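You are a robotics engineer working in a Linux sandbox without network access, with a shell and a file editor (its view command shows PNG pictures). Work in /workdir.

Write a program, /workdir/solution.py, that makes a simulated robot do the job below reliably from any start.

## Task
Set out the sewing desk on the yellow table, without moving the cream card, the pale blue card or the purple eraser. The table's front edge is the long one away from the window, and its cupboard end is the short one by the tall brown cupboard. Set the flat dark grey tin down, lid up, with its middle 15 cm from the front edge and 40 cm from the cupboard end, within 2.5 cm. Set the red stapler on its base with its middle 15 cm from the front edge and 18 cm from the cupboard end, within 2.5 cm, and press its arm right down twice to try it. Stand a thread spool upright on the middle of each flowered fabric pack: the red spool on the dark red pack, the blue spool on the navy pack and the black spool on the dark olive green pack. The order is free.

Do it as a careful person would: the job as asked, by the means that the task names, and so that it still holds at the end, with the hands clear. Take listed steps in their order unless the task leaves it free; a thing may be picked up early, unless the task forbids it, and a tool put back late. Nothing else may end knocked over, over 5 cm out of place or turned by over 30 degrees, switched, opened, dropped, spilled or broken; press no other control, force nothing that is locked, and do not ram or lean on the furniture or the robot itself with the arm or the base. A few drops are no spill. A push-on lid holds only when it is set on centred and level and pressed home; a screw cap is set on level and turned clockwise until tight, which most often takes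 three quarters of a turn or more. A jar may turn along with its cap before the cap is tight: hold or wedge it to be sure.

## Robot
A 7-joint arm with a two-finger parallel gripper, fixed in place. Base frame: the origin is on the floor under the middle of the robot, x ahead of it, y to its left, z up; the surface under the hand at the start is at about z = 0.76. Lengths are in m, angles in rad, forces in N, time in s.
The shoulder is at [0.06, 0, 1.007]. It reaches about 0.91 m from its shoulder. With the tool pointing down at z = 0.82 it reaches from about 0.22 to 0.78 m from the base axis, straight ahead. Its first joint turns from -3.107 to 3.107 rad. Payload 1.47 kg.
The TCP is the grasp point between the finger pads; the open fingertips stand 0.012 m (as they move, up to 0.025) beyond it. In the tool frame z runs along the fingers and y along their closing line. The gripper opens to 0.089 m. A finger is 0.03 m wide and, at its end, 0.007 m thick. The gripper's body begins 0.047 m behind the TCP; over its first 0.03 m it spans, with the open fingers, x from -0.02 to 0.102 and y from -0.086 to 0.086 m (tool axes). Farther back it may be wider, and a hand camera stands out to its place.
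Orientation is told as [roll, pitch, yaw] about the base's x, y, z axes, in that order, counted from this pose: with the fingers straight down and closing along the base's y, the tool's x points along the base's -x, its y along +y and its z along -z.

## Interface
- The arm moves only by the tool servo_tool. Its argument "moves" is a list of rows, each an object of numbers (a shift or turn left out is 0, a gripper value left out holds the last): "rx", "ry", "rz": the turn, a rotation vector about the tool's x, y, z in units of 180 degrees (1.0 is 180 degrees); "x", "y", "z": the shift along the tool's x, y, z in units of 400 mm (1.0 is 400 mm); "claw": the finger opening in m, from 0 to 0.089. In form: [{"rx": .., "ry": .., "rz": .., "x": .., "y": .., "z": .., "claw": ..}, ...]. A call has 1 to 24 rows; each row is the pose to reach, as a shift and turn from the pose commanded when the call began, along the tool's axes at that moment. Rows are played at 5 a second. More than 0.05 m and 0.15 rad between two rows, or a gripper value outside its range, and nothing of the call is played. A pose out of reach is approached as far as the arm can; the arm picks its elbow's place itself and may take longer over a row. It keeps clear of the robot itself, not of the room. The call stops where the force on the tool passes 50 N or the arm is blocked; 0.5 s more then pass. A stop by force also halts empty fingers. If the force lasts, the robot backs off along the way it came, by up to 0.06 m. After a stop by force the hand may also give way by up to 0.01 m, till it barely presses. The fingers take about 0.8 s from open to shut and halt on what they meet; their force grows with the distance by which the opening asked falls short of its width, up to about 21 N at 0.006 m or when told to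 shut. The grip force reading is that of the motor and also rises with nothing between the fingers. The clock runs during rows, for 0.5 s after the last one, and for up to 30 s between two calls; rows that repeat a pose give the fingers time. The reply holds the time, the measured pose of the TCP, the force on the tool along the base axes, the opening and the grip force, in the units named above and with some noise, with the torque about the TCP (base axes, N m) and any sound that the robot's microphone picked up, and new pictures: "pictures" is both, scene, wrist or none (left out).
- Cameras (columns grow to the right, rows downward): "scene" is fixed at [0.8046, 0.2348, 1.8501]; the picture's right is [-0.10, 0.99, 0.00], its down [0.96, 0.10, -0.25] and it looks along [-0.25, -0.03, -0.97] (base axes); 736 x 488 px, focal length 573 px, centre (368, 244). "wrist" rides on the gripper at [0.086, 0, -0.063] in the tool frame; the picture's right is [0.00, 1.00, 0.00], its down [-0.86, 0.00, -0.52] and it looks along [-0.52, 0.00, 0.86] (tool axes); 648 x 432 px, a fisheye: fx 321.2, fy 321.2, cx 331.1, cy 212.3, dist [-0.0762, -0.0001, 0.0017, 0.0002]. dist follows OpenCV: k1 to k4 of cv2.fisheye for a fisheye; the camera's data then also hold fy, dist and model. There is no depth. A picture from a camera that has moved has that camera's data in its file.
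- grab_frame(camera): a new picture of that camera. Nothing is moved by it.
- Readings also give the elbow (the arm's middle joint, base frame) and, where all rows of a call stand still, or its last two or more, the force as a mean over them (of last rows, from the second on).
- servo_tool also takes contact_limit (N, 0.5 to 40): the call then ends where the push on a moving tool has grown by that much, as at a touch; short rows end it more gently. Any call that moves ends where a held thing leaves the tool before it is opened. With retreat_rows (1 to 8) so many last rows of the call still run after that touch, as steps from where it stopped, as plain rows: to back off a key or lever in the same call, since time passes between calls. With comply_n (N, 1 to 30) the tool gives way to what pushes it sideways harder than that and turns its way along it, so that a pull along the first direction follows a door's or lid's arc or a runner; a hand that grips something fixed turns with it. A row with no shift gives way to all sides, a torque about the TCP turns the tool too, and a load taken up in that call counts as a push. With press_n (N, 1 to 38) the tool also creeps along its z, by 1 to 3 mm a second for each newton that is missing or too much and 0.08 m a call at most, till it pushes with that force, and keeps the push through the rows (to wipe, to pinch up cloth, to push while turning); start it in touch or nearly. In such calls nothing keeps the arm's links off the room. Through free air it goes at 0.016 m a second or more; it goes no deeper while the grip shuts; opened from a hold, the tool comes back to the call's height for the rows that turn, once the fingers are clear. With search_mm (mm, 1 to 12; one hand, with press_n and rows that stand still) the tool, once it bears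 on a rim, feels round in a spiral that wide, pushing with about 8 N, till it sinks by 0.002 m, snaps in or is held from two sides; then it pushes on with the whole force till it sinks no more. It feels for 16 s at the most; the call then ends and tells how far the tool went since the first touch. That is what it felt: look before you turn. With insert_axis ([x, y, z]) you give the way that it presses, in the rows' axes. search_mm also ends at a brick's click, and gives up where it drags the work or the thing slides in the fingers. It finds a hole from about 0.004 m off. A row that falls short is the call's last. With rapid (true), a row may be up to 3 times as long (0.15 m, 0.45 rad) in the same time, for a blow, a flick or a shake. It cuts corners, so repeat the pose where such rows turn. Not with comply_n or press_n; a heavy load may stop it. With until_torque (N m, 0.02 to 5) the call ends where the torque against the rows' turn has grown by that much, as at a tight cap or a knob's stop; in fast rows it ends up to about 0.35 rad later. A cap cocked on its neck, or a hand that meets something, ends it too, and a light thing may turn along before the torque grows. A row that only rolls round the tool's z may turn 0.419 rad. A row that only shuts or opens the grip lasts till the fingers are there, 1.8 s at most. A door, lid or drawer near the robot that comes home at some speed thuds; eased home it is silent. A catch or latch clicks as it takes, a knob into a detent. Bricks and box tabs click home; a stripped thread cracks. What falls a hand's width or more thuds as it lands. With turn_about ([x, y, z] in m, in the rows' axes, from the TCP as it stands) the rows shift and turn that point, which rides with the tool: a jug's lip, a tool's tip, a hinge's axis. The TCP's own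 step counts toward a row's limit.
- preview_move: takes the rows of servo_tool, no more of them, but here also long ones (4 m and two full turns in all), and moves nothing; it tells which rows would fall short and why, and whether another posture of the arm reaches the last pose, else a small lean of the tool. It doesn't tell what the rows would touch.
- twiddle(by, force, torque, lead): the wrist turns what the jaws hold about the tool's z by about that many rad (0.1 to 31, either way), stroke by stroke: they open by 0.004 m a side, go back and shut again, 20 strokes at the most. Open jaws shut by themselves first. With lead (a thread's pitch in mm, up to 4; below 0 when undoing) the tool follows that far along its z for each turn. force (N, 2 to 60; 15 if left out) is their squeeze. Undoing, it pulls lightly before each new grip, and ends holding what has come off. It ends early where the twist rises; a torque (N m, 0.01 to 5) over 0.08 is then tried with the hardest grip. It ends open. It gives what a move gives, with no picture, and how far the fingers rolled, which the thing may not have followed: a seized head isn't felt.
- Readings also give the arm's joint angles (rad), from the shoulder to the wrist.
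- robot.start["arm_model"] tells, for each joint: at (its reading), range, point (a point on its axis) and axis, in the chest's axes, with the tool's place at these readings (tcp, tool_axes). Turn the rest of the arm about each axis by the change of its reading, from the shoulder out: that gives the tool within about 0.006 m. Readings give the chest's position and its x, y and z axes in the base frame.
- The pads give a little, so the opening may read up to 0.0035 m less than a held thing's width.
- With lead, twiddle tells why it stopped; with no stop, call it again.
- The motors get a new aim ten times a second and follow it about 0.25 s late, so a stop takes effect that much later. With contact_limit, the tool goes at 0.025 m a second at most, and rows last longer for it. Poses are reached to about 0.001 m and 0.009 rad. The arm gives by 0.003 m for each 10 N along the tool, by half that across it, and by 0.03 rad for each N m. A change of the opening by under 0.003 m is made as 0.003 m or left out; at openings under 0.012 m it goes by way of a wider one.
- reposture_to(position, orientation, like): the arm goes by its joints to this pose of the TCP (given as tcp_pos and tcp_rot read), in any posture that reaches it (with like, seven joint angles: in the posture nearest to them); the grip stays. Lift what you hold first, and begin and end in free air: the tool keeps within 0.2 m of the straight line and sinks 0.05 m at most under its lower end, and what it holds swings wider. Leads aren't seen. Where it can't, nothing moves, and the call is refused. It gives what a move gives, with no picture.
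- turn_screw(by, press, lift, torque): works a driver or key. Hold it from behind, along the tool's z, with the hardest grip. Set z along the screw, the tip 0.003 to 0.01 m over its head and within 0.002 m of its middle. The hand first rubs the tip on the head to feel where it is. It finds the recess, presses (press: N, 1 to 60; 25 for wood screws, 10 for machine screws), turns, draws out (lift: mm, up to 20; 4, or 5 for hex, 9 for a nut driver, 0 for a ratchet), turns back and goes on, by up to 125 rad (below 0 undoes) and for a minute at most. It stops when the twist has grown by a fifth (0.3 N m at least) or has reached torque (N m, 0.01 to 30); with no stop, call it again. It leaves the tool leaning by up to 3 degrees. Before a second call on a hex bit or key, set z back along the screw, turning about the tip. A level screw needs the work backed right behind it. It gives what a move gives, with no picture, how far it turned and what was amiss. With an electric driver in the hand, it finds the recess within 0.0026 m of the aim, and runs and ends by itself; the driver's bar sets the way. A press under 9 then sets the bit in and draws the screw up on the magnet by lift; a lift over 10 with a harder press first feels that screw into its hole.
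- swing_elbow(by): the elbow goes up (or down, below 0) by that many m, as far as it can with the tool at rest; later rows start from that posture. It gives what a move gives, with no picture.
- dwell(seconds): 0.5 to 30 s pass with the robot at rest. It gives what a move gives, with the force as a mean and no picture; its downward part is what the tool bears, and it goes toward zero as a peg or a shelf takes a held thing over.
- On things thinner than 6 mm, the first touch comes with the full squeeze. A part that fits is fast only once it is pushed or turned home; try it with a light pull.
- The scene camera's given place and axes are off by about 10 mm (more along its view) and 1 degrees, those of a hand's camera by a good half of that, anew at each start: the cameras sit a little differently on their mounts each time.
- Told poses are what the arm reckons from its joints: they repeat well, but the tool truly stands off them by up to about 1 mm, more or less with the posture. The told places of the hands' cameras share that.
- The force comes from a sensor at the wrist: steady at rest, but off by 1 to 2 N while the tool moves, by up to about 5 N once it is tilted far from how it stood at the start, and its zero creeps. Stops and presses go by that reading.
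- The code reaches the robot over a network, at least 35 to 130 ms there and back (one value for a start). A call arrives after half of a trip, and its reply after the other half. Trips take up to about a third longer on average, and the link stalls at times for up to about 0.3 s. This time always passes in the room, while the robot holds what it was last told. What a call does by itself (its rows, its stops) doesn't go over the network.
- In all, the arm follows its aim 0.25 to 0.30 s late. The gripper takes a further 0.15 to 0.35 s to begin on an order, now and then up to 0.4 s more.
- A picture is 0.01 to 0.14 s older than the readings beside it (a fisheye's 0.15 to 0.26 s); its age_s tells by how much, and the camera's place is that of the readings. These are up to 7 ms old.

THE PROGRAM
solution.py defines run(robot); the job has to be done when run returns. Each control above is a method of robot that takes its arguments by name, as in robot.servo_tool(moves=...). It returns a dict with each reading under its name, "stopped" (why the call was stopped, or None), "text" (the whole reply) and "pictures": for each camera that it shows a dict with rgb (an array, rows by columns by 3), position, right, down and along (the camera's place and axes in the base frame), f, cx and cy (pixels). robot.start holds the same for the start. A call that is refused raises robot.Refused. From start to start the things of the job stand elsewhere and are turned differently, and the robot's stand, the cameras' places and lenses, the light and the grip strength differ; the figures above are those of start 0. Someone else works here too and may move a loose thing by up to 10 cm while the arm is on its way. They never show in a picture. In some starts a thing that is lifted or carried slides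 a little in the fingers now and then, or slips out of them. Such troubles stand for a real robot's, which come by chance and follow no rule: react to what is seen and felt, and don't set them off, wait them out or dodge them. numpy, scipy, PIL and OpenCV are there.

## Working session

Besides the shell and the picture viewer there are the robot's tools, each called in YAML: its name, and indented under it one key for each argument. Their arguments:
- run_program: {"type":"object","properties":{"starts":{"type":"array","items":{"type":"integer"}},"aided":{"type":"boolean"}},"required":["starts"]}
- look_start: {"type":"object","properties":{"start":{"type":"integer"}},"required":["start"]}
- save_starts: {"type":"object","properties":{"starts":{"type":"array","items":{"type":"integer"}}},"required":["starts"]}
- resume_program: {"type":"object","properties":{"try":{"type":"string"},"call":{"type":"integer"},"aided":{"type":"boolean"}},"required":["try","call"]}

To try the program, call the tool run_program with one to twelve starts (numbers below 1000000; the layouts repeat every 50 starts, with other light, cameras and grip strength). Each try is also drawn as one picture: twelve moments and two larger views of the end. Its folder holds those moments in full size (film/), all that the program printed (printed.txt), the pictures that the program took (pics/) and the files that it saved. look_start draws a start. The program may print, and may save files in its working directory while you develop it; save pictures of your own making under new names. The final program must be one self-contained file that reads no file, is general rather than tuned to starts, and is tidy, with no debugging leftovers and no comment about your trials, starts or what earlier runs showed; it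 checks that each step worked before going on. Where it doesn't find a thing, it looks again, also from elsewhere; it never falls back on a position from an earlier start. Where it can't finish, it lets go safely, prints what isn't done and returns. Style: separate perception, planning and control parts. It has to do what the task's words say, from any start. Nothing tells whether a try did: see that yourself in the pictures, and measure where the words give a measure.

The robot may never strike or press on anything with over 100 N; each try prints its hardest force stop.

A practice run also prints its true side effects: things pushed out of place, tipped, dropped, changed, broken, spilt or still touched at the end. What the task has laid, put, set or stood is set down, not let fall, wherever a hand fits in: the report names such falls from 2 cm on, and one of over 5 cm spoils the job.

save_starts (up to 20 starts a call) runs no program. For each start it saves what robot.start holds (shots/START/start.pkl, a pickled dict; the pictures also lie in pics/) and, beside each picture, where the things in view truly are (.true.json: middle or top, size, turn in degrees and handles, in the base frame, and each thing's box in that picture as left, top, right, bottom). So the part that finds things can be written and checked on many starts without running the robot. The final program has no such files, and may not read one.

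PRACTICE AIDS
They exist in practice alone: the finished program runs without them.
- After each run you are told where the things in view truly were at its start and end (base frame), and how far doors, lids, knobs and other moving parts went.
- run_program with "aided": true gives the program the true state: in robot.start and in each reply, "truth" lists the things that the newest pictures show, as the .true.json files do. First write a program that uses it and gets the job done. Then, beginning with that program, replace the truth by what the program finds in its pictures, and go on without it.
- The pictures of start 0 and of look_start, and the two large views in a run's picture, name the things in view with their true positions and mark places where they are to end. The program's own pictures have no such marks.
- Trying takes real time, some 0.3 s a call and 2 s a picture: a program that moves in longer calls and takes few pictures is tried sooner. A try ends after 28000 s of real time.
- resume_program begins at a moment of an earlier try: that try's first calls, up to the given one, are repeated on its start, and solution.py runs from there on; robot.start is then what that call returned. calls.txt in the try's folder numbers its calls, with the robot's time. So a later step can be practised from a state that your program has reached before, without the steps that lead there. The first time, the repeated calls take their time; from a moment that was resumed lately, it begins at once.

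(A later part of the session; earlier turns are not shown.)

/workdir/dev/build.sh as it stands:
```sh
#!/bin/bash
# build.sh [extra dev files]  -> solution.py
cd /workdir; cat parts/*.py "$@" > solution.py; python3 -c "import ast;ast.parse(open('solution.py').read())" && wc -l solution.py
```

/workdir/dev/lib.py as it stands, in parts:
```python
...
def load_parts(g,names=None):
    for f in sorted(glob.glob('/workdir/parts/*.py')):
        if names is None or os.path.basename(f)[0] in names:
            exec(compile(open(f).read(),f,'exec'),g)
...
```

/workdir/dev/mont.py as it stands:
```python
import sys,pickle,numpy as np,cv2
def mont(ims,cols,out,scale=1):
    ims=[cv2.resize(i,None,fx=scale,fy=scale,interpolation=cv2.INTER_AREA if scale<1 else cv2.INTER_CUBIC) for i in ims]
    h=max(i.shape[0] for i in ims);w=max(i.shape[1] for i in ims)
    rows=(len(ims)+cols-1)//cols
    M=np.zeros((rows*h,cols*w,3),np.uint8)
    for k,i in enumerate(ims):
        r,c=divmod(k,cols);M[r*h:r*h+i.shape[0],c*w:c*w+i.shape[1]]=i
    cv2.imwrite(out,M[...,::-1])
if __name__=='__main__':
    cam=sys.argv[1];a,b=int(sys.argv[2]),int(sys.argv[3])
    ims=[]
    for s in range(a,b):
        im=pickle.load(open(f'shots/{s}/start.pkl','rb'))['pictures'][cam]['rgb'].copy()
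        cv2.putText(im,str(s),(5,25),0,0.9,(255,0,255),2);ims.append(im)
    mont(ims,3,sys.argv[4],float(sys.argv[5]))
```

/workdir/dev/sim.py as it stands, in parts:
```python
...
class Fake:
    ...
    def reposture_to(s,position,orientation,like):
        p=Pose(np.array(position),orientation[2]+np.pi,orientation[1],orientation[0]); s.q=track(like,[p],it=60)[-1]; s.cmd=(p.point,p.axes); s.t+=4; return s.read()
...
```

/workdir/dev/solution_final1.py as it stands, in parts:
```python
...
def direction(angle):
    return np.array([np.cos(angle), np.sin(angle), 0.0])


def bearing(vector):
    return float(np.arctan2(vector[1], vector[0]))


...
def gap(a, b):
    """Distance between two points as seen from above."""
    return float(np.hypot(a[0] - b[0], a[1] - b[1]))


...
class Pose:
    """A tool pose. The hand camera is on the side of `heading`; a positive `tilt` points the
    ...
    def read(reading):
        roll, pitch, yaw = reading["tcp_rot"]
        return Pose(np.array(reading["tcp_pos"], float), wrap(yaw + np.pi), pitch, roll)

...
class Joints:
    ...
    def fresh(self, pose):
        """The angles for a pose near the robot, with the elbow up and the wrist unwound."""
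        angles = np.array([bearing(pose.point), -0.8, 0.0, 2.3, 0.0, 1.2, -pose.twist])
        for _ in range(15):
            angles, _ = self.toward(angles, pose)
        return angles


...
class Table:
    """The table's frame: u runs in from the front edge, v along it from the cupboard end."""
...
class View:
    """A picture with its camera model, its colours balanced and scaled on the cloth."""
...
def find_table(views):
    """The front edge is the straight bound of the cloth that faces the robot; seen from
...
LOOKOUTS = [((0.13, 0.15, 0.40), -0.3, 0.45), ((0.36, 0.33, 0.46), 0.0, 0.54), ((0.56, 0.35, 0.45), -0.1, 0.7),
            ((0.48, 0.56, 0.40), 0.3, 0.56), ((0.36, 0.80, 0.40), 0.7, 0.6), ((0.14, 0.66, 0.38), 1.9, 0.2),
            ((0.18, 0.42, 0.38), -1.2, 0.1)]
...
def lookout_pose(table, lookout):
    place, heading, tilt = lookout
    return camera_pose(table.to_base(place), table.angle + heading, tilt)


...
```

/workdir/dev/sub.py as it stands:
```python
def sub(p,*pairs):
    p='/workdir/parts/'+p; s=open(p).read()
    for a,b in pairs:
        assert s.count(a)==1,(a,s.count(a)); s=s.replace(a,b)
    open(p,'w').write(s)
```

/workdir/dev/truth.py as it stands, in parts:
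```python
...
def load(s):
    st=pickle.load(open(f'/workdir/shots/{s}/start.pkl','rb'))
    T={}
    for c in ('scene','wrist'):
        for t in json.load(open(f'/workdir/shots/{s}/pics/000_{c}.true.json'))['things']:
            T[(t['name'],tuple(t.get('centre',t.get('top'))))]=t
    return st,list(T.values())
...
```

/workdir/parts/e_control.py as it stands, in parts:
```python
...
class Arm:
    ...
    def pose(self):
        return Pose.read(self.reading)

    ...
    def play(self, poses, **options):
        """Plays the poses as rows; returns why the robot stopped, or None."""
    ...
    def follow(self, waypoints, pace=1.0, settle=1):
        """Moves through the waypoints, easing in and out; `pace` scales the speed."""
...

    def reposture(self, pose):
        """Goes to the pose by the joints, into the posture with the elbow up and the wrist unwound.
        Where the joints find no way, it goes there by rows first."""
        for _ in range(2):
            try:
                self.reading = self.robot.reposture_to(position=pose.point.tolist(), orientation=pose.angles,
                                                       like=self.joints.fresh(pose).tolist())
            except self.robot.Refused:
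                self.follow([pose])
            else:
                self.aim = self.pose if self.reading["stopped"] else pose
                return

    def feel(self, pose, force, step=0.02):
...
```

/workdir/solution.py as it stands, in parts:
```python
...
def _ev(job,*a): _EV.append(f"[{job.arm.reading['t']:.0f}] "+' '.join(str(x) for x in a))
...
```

run_program:
  starts: [2038]
  aided: true

```text
start 2038: the program ran to its end; ended at 2 s after 5 calls; force stops 0; side effects: none; picture: runs/025_start2038/film.png
truly, at the start (base frame, m): button tin middle [0.689, -0.061, 0.771], turned -100.0 degrees; yellow table top [0.686, 0.12, 0.76], turned -135.0 degrees; stapler middle [0.436, -0.134, 0.776], turned -115.0 degrees; stapler arm middle [0.436, -0.135, 0.801], turned to -0.0 degrees (shut 0.0, open 9.0); thread spool middle [0.349, -0.346, 0.781], turned -5.0 degrees; red fabric pack middle [0.523, -0.502, 0.766], turned -117.0 degrees; thread spool middle [0.615, -0.223, 0.781], turned 1.0 degrees; navy fabric pack middle [0.491, -0.375, 0.773], turned -130.0 degrees; thread spool middle [0.846, -0.241, 0.781], turned 62.0 degrees; olive fabric pack middle [0.659, -0.423, 0.766], turned -113.0 degrees; cream gift card middle [0.509, 0.031, 0.76], turned 18.0 degrees; blue gift card middle [0.729, 0.193, 0.76], turned 33.0 degrees; eraser middle [0.201, -0.287, 0.766], turned -152.0 degrees; button tin lid middle [0.689, -0.061, 0.788], turned to -0.0 degrees (shut 0.0, open 110.0)
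truly, at the end (base frame, m): button tin middle [0.689, -0.061, 0.771], turned -100.0 degrees; yellow table top [0.686, 0.12, 0.76], turned -135.0 degrees; stapler middle [0.436, -0.134, 0.776], turned -115.0 degrees; stapler arm middle [0.436, -0.135, 0.801], turned to -0.0 degrees (shut 0.0, open 9.0); thread spool middle [0.349, -0.346, 0.781], turned -5.0 degrees; red fabric pack middle [0.523, -0.502, 0.766], turned -117.0 degrees; thread spool middle [0.615, -0.223, 0.781], turned 1.0 degrees; navy fabric pack middle [0.491, -0.375, 0.773], turned -130.0 degrees; thread spool middle [0.846, -0.241, 0.781], turned 62.0 degrees; olive fabric pack middle [0.659, -0.423, 0.766], turned -113.0 degrees; cream gift card middle [0.509, 0.031, 0.76], turned 18.0 degrees; blue gift card middle [0.729, 0.193, 0.76], turned 33.0 degrees; eraser middle [0.201, -0.287, 0.766], turned -152.0 degrees
truly, parts that move: stapler arm turns from 0 (shut) to 9 (open) degrees: -0 at the start, -0 to -0 on the way, -0 at the end; button tin lid turns from 0 (shut) to 110 (open) degrees: -0 at the start, -0 to -0 on the way, -0 at the end
start [ 0.39 -0.03  1.08] tw -3.07 [ 1.17 -0.87 -0.79  2.15 -0.57  1.67 -2.61]
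look [ 0.16 -0.31  1.14] [-1.11 -0.86 -0.13  2.38 -0.03  1.17 -0.16] refused it found no way there; nothing moved
rest [ 0.18 -0.34  1.14] [-1.1  -0.76 -0.13  2.33 -0.02  1.12 -0.16] refused it found no way there; nothing moved
look [ 0.16 -0.31  1.14] [-1.11 -0.86 -0.13  2.38 -0.03  1.17 -0.16] refused it found no way there; nothing moved
rest [ 0.18 -0.34  1.14] [-1.1  -0.76 -0.13  2.33 -0.02  1.12 -0.16] refused it found no way there; nothing moved
```

```bash
cd /workdir; python3 - <<'E'
import glob,pickle,numpy as np,collections
np.set_printoptions(precision=2,suppress=True,linewidth=200)
rows=[]
for f in glob.glob('shots/*/start.pkl'):
    s=pickle.load(open(f,'rb')); p=np.array(s['tcp_pos']); n=int(f.split('/')[1])
    tw=(s['tcp_rot'][2]+np.pi-np.arctan2(p[1],p[0])+np.pi)%(2*np.pi)-np.pi
    rows.append((round(tw,2),n,p,np.array(s['tcp_rot']),np.array(s['joint angles'])))
rows.sort(key=lambda r:r[:2]); print(len(rows))
for r in rows[:3]+rows[len(rows)//2:len(rows)//2+2]+rows[-5:]: print(*r)
for r in rows:
    if r[1]%50 in (6,8,38): print('rot',*r)
P=np.array([r[2] for r in rows]); print(P.min(0),P.max(0)); print(np.array(s['arm_model']['range']).T)
E
```

```text
50
-3.11 30 [ 0.42 -0.01  1.08] [0. 0. 0.] [ 1.37 -0.85 -0.89  2.04 -0.63  1.69 -2.55]
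-3.1 15 [ 0.39 -0.02  1.1 ] [ 0.  0. -0.] [ 1.41 -0.99 -0.8   2.05 -0.67  1.84 -2.45]
-3.09 28 [ 0.51 -0.03  1.03] [ 0.  0. -0.] [ 1.53 -0.64 -1.25  1.94 -0.61  1.45 -2.71]
2.36 10 [0.38 0.38 1.07] [-0.  0.  0.] [ 0.86  0.05  0.01  1.68 -0.    1.41 -2.27]
2.36 42 [0.38 0.38 1.09] [0. 0. 0.] [ 0.86  0.05  0.01  1.64 -0.    1.45 -2.27]
3.06 37 [0.39 0.03 1.05] [0. 0. 0.] [ 1.3  -0.87 -0.8   2.23 -0.58  1.59 -2.44]
3.08 34 [0.53 0.03 1.01] [0. 0. 0.] [ 1.75 -0.64 -1.37  1.92 -0.63  1.41 -2.59]
3.1 7 [0.4  0.02 1.09] [0. 0. 0.] [ 1.36 -0.85 -0.81  2.08 -0.58  1.7  -2.48]
3.11 40 [0.46 0.01 1.  ] [ 0.  0. -0.] [ 1.2  -0.5  -0.99  2.17 -0.43  1.29 -2.74]
3.12 32 [0.42 0.01 1.07] [0. 0. 0.] [ 1.4  -0.87 -0.9   2.09 -0.64  1.66 -2.48]
rot -2.77 38 [ 0.43 -0.17  1.09] [ 0.  0. -0.] [-0.76 -0.25  0.29  1.93  0.07  1.45  2.65]
rot 1.88 6 [0.13 0.42 1.06] [0. 0. 0.] [ 1.38 -0.18  0.01  1.97  0.    1.35 -1.75]
rot 2.18 8 [0.25 0.36 1.06] [0. 0. 0.] [ 1.09 -0.23 -0.01  2.02 -0.    1.35 -2.06]
[ 0.13 -0.4   1.  ] [0.53 0.42 1.11]
[[-3.05 -2.02 -3.05 -0.05 -3.05 -1.66 -3.05]
 [ 3.05  2.06  3.05  3.16  3.05  3.11  3.05]]
```

```bash
cd /workdir/dev; python3 - <<'E'
from sub import sub
sub('e_control.py',
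('''    def reposture(self, pose):
        """Goes to the pose by the joints, into the posture with the elbow up and the wrist unwound.
        Where the joints find no way, it goes there by rows first."""
        for _ in range(2):
            try:
                self.reading = self.robot.reposture_to(position=pose.point.tolist(), orientation=pose.angles,
                                                       like=self.joints.fresh(pose).tolist())
            except self.robot.Refused:
                self.follow([pose])
            else:
                self.aim = self.pose if self.reading["stopped"] else pose
                return
''','''    def by_joints(self, pose):
        """Goes to the pose in the posture with the elbow up and the wrist unwound; False if there is no way."""
        try:
            self.reading = self.robot.reposture_to(position=pose.point.tolist(), orientation=pose.angles,
                                                   like=self.joints.fresh(pose).tolist())
        except self.robot.Refused:
            return False
        self.aim = self.pose if self.reading["stopped"] else pose
        return True

    def unroll(self):
        """Turns the hand on the spot till its last joint is near the middle of its range."""
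        roll = self.reading["joint angles"][6]
        turns = np.linspace(0.0, roll, int(abs(roll) / 0.12) + 2)
        self.play([replace(self.aim, heading=self.aim.heading + angle) for angle in turns])

    def reposture(self, pose):
        """Goes to the pose in a fresh posture. Where the joints find no way, it goes there by rows first."""
        if not self.by_joints(pose):
            self.unroll()
            self.follow([pose])
            self.by_joints(pose)
'''))
E
cd ..; dev/build.sh dev/trace.py
```

```text
1787 solution.py
```

run_program:
  starts: [2038,706,708,738]
  aided: true

```text
start 2038: the program ran to its end; ended at 427 s after 245 calls; force stops 0; side effects: none; picture: runs/026_start2038/film.png
truly, at the start (base frame, m): button tin middle [0.689, -0.061, 0.771], turned -100.0 degrees; yellow table top [0.686, 0.12, 0.76], turned -135.0 degrees; stapler middle [0.436, -0.134, 0.776], turned -115.0 degrees; stapler arm middle [0.436, -0.135, 0.801], turned to -0.0 degrees (shut 0.0, open 9.0); thread spool middle [0.349, -0.346, 0.781], turned -5.0 degrees; red fabric pack middle [0.523, -0.502, 0.766], turned -117.0 degrees; thread spool middle [0.615, -0.223, 0.781], turned 1.0 degrees; navy fabric pack middle [0.491, -0.375, 0.773], turned -130.0 degrees; thread spool middle [0.846, -0.241, 0.781], turned 62.0 degrees; olive fabric pack middle [0.659, -0.423, 0.766], turned -113.0 degrees; cream gift card middle [0.509, 0.031, 0.76], turned 18.0 degrees; blue gift card middle [0.729, 0.193, 0.76], turned 33.0 degrees; eraser middle [0.201, -0.287, 0.766], turned -152.0 degrees; button tin lid middle [0.689, -0.061, 0.788], turned to -0.0 degrees (shut 0.0, open 110.0)
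truly, at the end (base frame, m): yellow table top [0.686, 0.12, 0.76], turned -135.0 degrees; stapler middle [0.196, -0.359, 0.776], turned 165.0 degrees; stapler arm middle [0.195, -0.359, 0.801], turned to -0.0 degrees (shut 0.0, open 9.0); thread spool middle [0.524, -0.504, 0.794], turned -65.0 degrees; red fabric pack middle [0.523, -0.502, 0.766], turned -117.0 degrees; thread spool middle [0.493, -0.374, 0.801], turned -17.0 degrees; navy fabric pack middle [0.492, -0.375, 0.773], turned -130.0 degrees; thread spool middle [0.66, -0.424, 0.794], turned 48.0 degrees; olive fabric pack middle [0.659, -0.423, 0.766], turned -113.0 degrees; cream gift card middle [0.509, 0.031, 0.76], turned 18.0 degrees; blue gift card middle [0.729, 0.193, 0.76], turned 33.0 degrees; eraser middle [0.201, -0.287, 0.766], turned -152.0 degrees; button tin lid middle [0.355, -0.201, 0.788], turned to -0.0 degrees (shut 0.0, open 110.0)
truly, parts that move: stapler arm turns from 0 (shut) to 9 (open) degrees: -0 at the start, -0 to 9 on the way, -0 at the end; button tin lid turns from 0 (shut) to 110 (open) degrees: -0 at the start, -0 to 1.6 on the way, -0 at the end; kitchen scale tare button slides from 0 (shut) to 2 (open) mm: -0 at the start, -0 to -0 on the way, -0 at the end
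Looking again: the stapler is not where it should be
The sewing desk is set out.

start 706: the program ran to its end; ended at 339 s after 192 calls; force stops 0; side effects: none; picture: runs/026_start706/film.png
truly, at the start (base frame, m): button tin middle [-0.007, 0.503, 0.771], turned -10.0 degrees; yellow table top [-0.049, 0.686, 0.76], turned -45.0 degrees; stapler middle [0.168, 0.319, 0.776], turned -25.0 degrees; stapler arm middle [0.169, 0.318, 0.801], turned to -0.0 degrees (shut 0.0, open 9.0); thread spool middle [0.521, 0.306, 0.781], turned -172.0 degrees; red fabric pack middle [0.572, 0.523, 0.766], turned -27.0 degrees; thread spool middle [0.267, 0.612, 0.781], turned 99.0 degrees; navy fabric pack middle [0.446, 0.491, 0.773], turned -40.0 degrees; thread spool middle [0.314, 0.829, 0.781], turned 131.0 degrees; olive fabric pack middle [0.494, 0.659, 0.766], turned -23.0 degrees; cream gift card middle [-0.001, 0.703, 0.76], turned -129.0 degrees; blue gift card middle [-0.109, 0.805, 0.76], turned 146.0 degrees; eraser middle [0.296, 0.144, 0.766], turned -111.0 degrees; button tin lid middle [-0.007, 0.503, 0.788], turned to -0.0 degrees (shut 0.0, open 110.0)
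truly, at the end (base frame, m): yellow table top [-0.049, 0.686, 0.76], turned -45.0 degrees; stapler middle [0.428, 0.208, 0.776], turned -105.0 degrees; stapler arm middle [0.427, 0.207, 0.801], turned to -0.0 degrees (shut 0.0, open 9.0); thread spool middle [0.573, 0.525, 0.794], turned -142.0 degrees; red fabric pack middle [0.572, 0.523, 0.766], turned -27.0 degrees; thread spool middle [0.444, 0.494, 0.801], turned 64.0 degrees; navy fabric pack middle [0.446, 0.491, 0.773], turned -40.0 degrees; thread spool middle [0.496, 0.661, 0.794], turned 117.0 degrees; olive fabric pack middle [0.494, 0.659, 0.766], turned -23.0 degrees; cream gift card middle [-0.001, 0.703, 0.76], turned -129.0 degrees; blue gift card middle [-0.109, 0.805, 0.76], turned 146.0 degrees; eraser middle [0.296, 0.144, 0.766], turned -111.0 degrees; button tin lid middle [0.271, 0.352, 0.788], turned to -0.0 degrees (shut 0.0, open 110.0)
truly, parts that move: stapler arm turns from 0 (shut) to 9 (open) degrees: -0 at the start, -0 to 9 on the way, -0 at the end; button tin lid turns from 0 (shut) to 110 (open) degrees: -0 at the start, -0 to 1.2 on the way, -0 at the end; kitchen scale tare button slides from 0 (shut) to 2 (open) mm: -0 at the start, -0 to -0 on the way, -0 at the end
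The sewing desk is set out.

start 708: the program ran to its end; ended at 341 s after 197 calls; force stops 0; side effects: none; picture: runs/026_start708/film.png
truly, at the start (base frame, m): button tin middle [0.24, 0.537, 0.771], turned -10.0 degrees; yellow table top [0.056, 0.58, 0.76], turned -45.0 degrees; stapler middle [0.279, 0.285, 0.776], turned -25.0 degrees; stapler arm middle [0.28, 0.284, 0.801], turned to -0.0 degrees (shut 0.0, open 9.0); thread spool middle [0.518, 0.251, 0.781], turned -72.0 degrees; red fabric pack middle [0.678, 0.417, 0.766], turned -27.0 degrees; thread spool middle [0.392, 0.557, 0.781], turned 10.0 degrees; navy fabric pack middle [0.552, 0.386, 0.773], turned -40.0 degrees; thread spool middle [0.382, 0.725, 0.781], turned -9.0 degrees; olive fabric pack middle [0.6, 0.553, 0.766], turned -23.0 degrees; cream gift card middle [0.071, 0.38, 0.76], turned 136.0 degrees; blue gift card middle [-0.029, 0.663, 0.76], turned 107.0 degrees; eraser middle [0.23, 0.221, 0.766], turned 127.0 degrees; button tin lid middle [0.24, 0.537, 0.788], turned to -0.0 degrees (shut 0.0, open 110.0)
truly, at the end (base frame, m): button tin middle [0.373, 0.25, 0.771], turned 15.0 degrees; yellow table top [0.056, 0.58, 0.76], turned -45.0 degrees; stapler middle [0.532, 0.092, 0.776], turned -1.0 degrees; stapler arm middle [0.533, 0.092, 0.801], turned to -0.0 degrees (shut 0.0, open 9.0); thread spool middle [0.681, 0.416, 0.794], turned -148.0 degrees; red fabric pack middle [0.678, 0.417, 0.766], turned -27.0 degrees; thread spool middle [0.55, 0.386, 0.801], turned -10.0 degrees; navy fabric pack middle [0.552, 0.386, 0.773], turned -40.0 degrees; thread spool middle [0.601, 0.554, 0.794], turned -24.0 degrees; olive fabric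 pack middle [0.6, 0.553, 0.766], turned -23.0 degrees; cream gift card middle [0.071, 0.38, 0.76], turned 136.0 degrees; blue gift card middle [-0.029, 0.663, 0.76], turned 107.0 degrees; eraser middle [0.23, 0.221, 0.766], turned 127.0 degrees; button tin lid middle [0.373, 0.249, 0.788], turned to -0.0 degrees (shut 0.0, open 110.0)
truly, parts that move: stapler arm turns from 0 (shut) to 9 (open) degrees: -0 at the start, -0 to 9 on the way, -0 at the end; button tin lid turns from 0 (shut) to 110 (open) degrees: -0 at the start, -0 to 0.7 on the way, -0 at the end; kitchen scale tare button slides from 0 (shut) to 2 (open) mm: -0 at the start, -0 to -0 on the way, -0 at the end
The sewing desk is set out.

start 738: the program ran to its end; ended at 351 s after 208 calls; force stops 0; side effects: none; picture: runs/026_start738/film.png
truly, at the start (base frame, m): button tin middle [0.689, -0.062, 0.771], turned -100.0 degrees; yellow table top [0.686, 0.12, 0.76], turned -135.0 degrees; stapler middle [0.436, -0.134, 0.776], turned -115.0 degrees; stapler arm middle [0.436, -0.135, 0.801], turned to -0.0 degrees (shut 0.0, open 9.0); thread spool middle [0.349, -0.346, 0.781], turned -5.0 degrees; red fabric pack middle [0.523, -0.502, 0.766], turned -117.0 degrees; thread spool middle [0.614, -0.223, 0.781], turned 1.0 degrees; navy fabric pack middle [0.491, -0.375, 0.773], turned -130.0 degrees; thread spool middle [0.846, -0.241, 0.781], turned 62.0 degrees; olive fabric pack middle [0.659, -0.423, 0.766], turned -113.0 degrees; cream gift card middle [0.509, 0.031, 0.76], turned 18.0 degrees; blue gift card middle [0.729, 0.193, 0.76], turned 33.0 degrees; eraser middle [0.201, -0.287, 0.766], turned -152.0 degrees; button tin lid middle [0.689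, -0.061, 0.788], turned to -0.0 degrees (shut 0.0, open 110.0)
truly, at the end (base frame, m): button tin middle [0.355, -0.201, 0.771], turned 165.0 degrees; yellow table top [0.686, 0.12, 0.76], turned -135.0 degrees; stapler middle [0.195, -0.358, 0.776], turned 165.0 degrees; stapler arm middle [0.194, -0.358, 0.801], turned to -0.0 degrees (shut 0.0, open 9.0); thread spool middle [0.523, -0.503, 0.794], turned -50.0 degrees; red fabric pack middle [0.523, -0.502, 0.766], turned -117.0 degrees; thread spool middle [0.491, -0.373, 0.801], turned -14.0 degrees; navy fabric pack middle [0.491, -0.375, 0.773], turned -130.0 degrees; thread spool middle [0.66, -0.425, 0.794], turned 47.0 degrees; olive fabric pack middle [0.659, -0.423, 0.766], turned -113.0 degrees; cream gift card middle [0.509, 0.031, 0.76], turned 18.0 degrees; blue gift card middle [0.729, 0.193, 0.76], turned 33.0 degrees; eraser middle [0.201, -0.287, 0.766], turned -152.0 degrees; button tin lid middle [0.355, -0.201, 0.788], turned to -0.0 degrees (shut 0.0, open 110.0)
truly, parts that move: stapler arm turns from 0 (shut) to 9 (open) degrees: -0 at the start, -0 to 9 on the way, -0 at the end; button tin lid turns from 0 (shut) to 110 (open) degrees: -0 at the start, -0 to 1.6 on the way, -0 at the end; kitchen scale tare button slides from 0 (shut) to 2 (open) mm: -0 at the start, -0 to -0 on the way, -0 at the end
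The sewing desk is set out.
```

save_starts:
  starts: [3006,3008,3038,3056,3058,3088,3106,3108,3138,3156,3158,3188,3030,3044,3080,3094,3130,3144,3016,3066]

```text
shots/3006: start.pkl, pics/000_scene.true.json, pics/000_wrist.true.json
shots/3008: start.pkl, pics/000_scene.true.json, pics/000_wrist.true.json
shots/3038: start.pkl, pics/000_scene.true.json, pics/000_wrist.true.json
shots/3056: start.pkl, pics/000_scene.true.json, pics/000_wrist.true.json
shots/3058: start.pkl, pics/000_scene.true.json, pics/000_wrist.true.json
shots/3088: start.pkl, pics/000_scene.true.json, pics/000_wrist.true.json
shots/3106: start.pkl, pics/000_scene.true.json, pics/000_wrist.true.json
shots/3108: start.pkl, pics/000_scene.true.json, pics/000_wrist.true.json
shots/3138: start.pkl, pics/000_scene.true.json, pics/000_wrist.true.json
shots/3156: start.pkl, pics/000_scene.true.json, pics/000_wrist.true.json
shots/3158: start.pkl, pics/000_scene.true.json, pics/000_wrist.true.json
shots/3188: start.pkl, pics/000_scene.true.json, pics/000_wrist.true.json
shots/3030: start.pkl, pics/000_scene.true.json, pics/000_wrist.true.json
shots/3044: start.pkl, pics/000_scene.true.json, pics/000_wrist.true.json
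shots/3080: start.pkl, pics/000_scene.true.json, pics/000_wrist.true.json
shots/3094: start.pkl, pics/000_scene.true.json, pics/000_wrist.true.json
shots/3130: start.pkl, pics/000_scene.true.json, pics/000_wrist.true.json
shots/3144: start.pkl, pics/000_scene.true.json, pics/000_wrist.true.json
shots/3016: start.pkl, pics/000_scene.true.json, pics/000_wrist.true.json
shots/3066: start.pkl, pics/000_scene.true.json, pics/000_wrist.true.json
```

save_starts:
  starts: [3000,3001,3002,3003,3004,3005,3007,3009,3010,3011,3012,3013,3014,3015,3017,3018,3019,3020,3021,3022]

```text
shots/3000: start.pkl, pics/000_scene.true.json, pics/000_wrist.true.json
shots/3001: start.pkl, pics/000_scene.true.json, pics/000_wrist.true.json
shots/3002: start.pkl, pics/000_scene.true.json, pics/000_wrist.true.json
shots/3003: start.pkl, pics/000_scene.true.json, pics/000_wrist.true.json
shots/3004: start.pkl, pics/000_scene.true.json, pics/000_wrist.true.json
shots/3005: start.pkl, pics/000_scene.true.json, pics/000_wrist.true.json
shots/3007: start.pkl, pics/000_scene.true.json, pics/000_wrist.true.json
shots/3009: start.pkl, pics/000_scene.true.json, pics/000_wrist.true.json
shots/3010: start.pkl, pics/000_scene.true.json, pics/000_wrist.true.json
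shots/3011: start.pkl, pics/000_scene.true.json, pics/000_wrist.true.json
shots/3012: start.pkl, pics/000_scene.true.json, pics/000_wrist.true.json
shots/3013: start.pkl, pics/000_scene.true.json, pics/000_wrist.true.json
shots/3014: start.pkl, pics/000_scene.true.json, pics/000_wrist.true.json
shots/3015: start.pkl, pics/000_scene.true.json, pics/000_wrist.true.json
shots/3017: start.pkl, pics/000_scene.true.json, pics/000_wrist.true.json
shots/3018: start.pkl, pics/000_scene.true.json, pics/000_wrist.true.json
shots/3019: start.pkl, pics/000_scene.true.json, pics/000_wrist.true.json
shots/3020: start.pkl, pics/000_scene.true.json, pics/000_wrist.true.json
shots/3021: start.pkl, pics/000_scene.true.json, pics/000_wrist.true.json
shots/3022: start.pkl, pics/000_scene.true.json, pics/000_wrist.true.json
```

save_starts:
  starts: [3023,3024,3025,3026,3027,3028,3029,3031,3032,3033,3034,3035,3036,3037,3039,3040,3041,3042,3043,3045]

```text
shots/3023: start.pkl, pics/000_scene.true.json, pics/000_wrist.true.json
shots/3024: start.pkl, pics/000_scene.true.json, pics/000_wrist.true.json
shots/3025: start.pkl, pics/000_scene.true.json, pics/000_wrist.true.json
shots/3026: start.pkl, pics/000_scene.true.json, pics/000_wrist.true.json
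shots/3027: start.pkl, pics/000_scene.true.json, pics/000_wrist.true.json
shots/3028: start.pkl, pics/000_scene.true.json, pics/000_wrist.true.json
shots/3029: start.pkl, pics/000_scene.true.json, pics/000_wrist.true.json
shots/3031: start.pkl, pics/000_scene.true.json, pics/000_wrist.true.json
shots/3032: start.pkl, pics/000_scene.true.json, pics/000_wrist.true.json
shots/3033: start.pkl, pics/000_scene.true.json, pics/000_wrist.true.json
shots/3034: start.pkl, pics/000_scene.true.json, pics/000_wrist.true.json
shots/3035: start.pkl, pics/000_scene.true.json, pics/000_wrist.true.json
shots/3036: start.pkl, pics/000_scene.true.json, pics/000_wrist.true.json
shots/3037: start.pkl, pics/000_scene.true.json, pics/000_wrist.true.json
shots/3039: start.pkl, pics/000_scene.true.json, pics/000_wrist.true.json
shots/3040: start.pkl, pics/000_scene.true.json, pics/000_wrist.true.json
shots/3041: start.pkl, pics/000_scene.true.json, pics/000_wrist.true.json
shots/3042: start.pkl, pics/000_scene.true.json, pics/000_wrist.true.json
shots/3043: start.pkl, pics/000_scene.true.json, pics/000_wrist.true.json
shots/3045: start.pkl, pics/000_scene.true.json, pics/000_wrist.true.json
```

```bash
cd /workdir; cat > dev/t_open.py <<'E'
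import sys;sys.path.insert(0,'/workdir/dev')
from lib import *
import json
load_parts(globals(),'abcd')
np.set_printoptions(precision=2,suppress=True,linewidth=200)
R=[]
for f in sorted(glob.glob('/workdir/shots/3???/start.pkl')):
    n=int(f.split('/')[-2]); s=pickle.load(open(f,'rb')); P=Pose.read(s); j=np.array(s['joint angles'])
    tt=None
    for g in glob.glob(f'/workdir/shots/{n}/**/*.true.json',recursive=True):
        d=json.load(open(g)); d=d if isinstance(d,list) else d.get('things',d)
        tt=next((t for t in d if 'table' in t['name']),tt)
    an=np.radians(tt['yaw']+90); c=np.array(tt['top'])-.16*direction(an)-.86*direction(an+np.pi/2)
    T=find_table([View(s['pictures']['scene'])])
    e=(round(1000*gap(T.corner,c)),round(np.degrees(T.angle-an),1)) if T else (999,0)
    R.append((n,e,round(P.twist,2),round(j[6],2),round(j[0],2),P.point,round(bearing(lookout_pose(Table(c,an),LOOKOUTS[0]).point),2)))
print(len(R),'worst table',[(r[0],r[1]) for r in sorted(R,key=lambda r:-r[1][0])[:6]])
print('wrong sign',[(r[0],r[2],r[3]) for r in R if r[2]*r[3]>0])
print('far swing',[(r[0],r[4],r[6]) for r in sorted(R,key=lambda r:-abs(r[4]-r[6]))[:8]])
E
export OMP_NUM_THREADS=1 OPENBLAS_NUM_THREADS=1; python3 dev/t_open.py
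```

```text
60 worst table [(3088, (999, 0)), (3032, (41, np.float64(0.0))), (3029, (39, np.float64(0.5))), (3158, (36, np.float64(1.0))), (3025, (35, np.float64(0.0))), (3004, (34, np.float64(0.0)))]
wrong sign [(3003, -3.12, np.float64(-2.51)), (3017, -3.01, np.float64(-2.66)), (3024, -3.01, np.float64(-2.66)), (3030, -3.04, np.float64(-2.58)), (3040, -3.09, np.float64(-2.57))]
far swing [(3066, np.float64(1.48), -0.87), (3021, np.float64(1.24), -1.0), (3030, np.float64(1.22), -1.0), (3144, np.float64(1.14), -1.0), (3020, np.float64(1.47), -0.61), (3026, np.float64(1.54), -0.37), (3002, np.float64(1.2), -0.57), (3025, np.float64(1.32), -0.44)]
```

```bash
cd /workdir; dev/build.sh; python3 -c "
import ast
s=open('solution.py').read(); ast.parse(s); print(max(map(len,s.splitlines())), [w for w in ('open(','pickle','truth','_ev(','_dev') if w in s])"; cp solution.py dev/solution_final2.py; md5sum solution.py
```

```text
1717 solution.py
120 []
391c601d11fc14d66a6f38f6a433c9e6  solution.py
```

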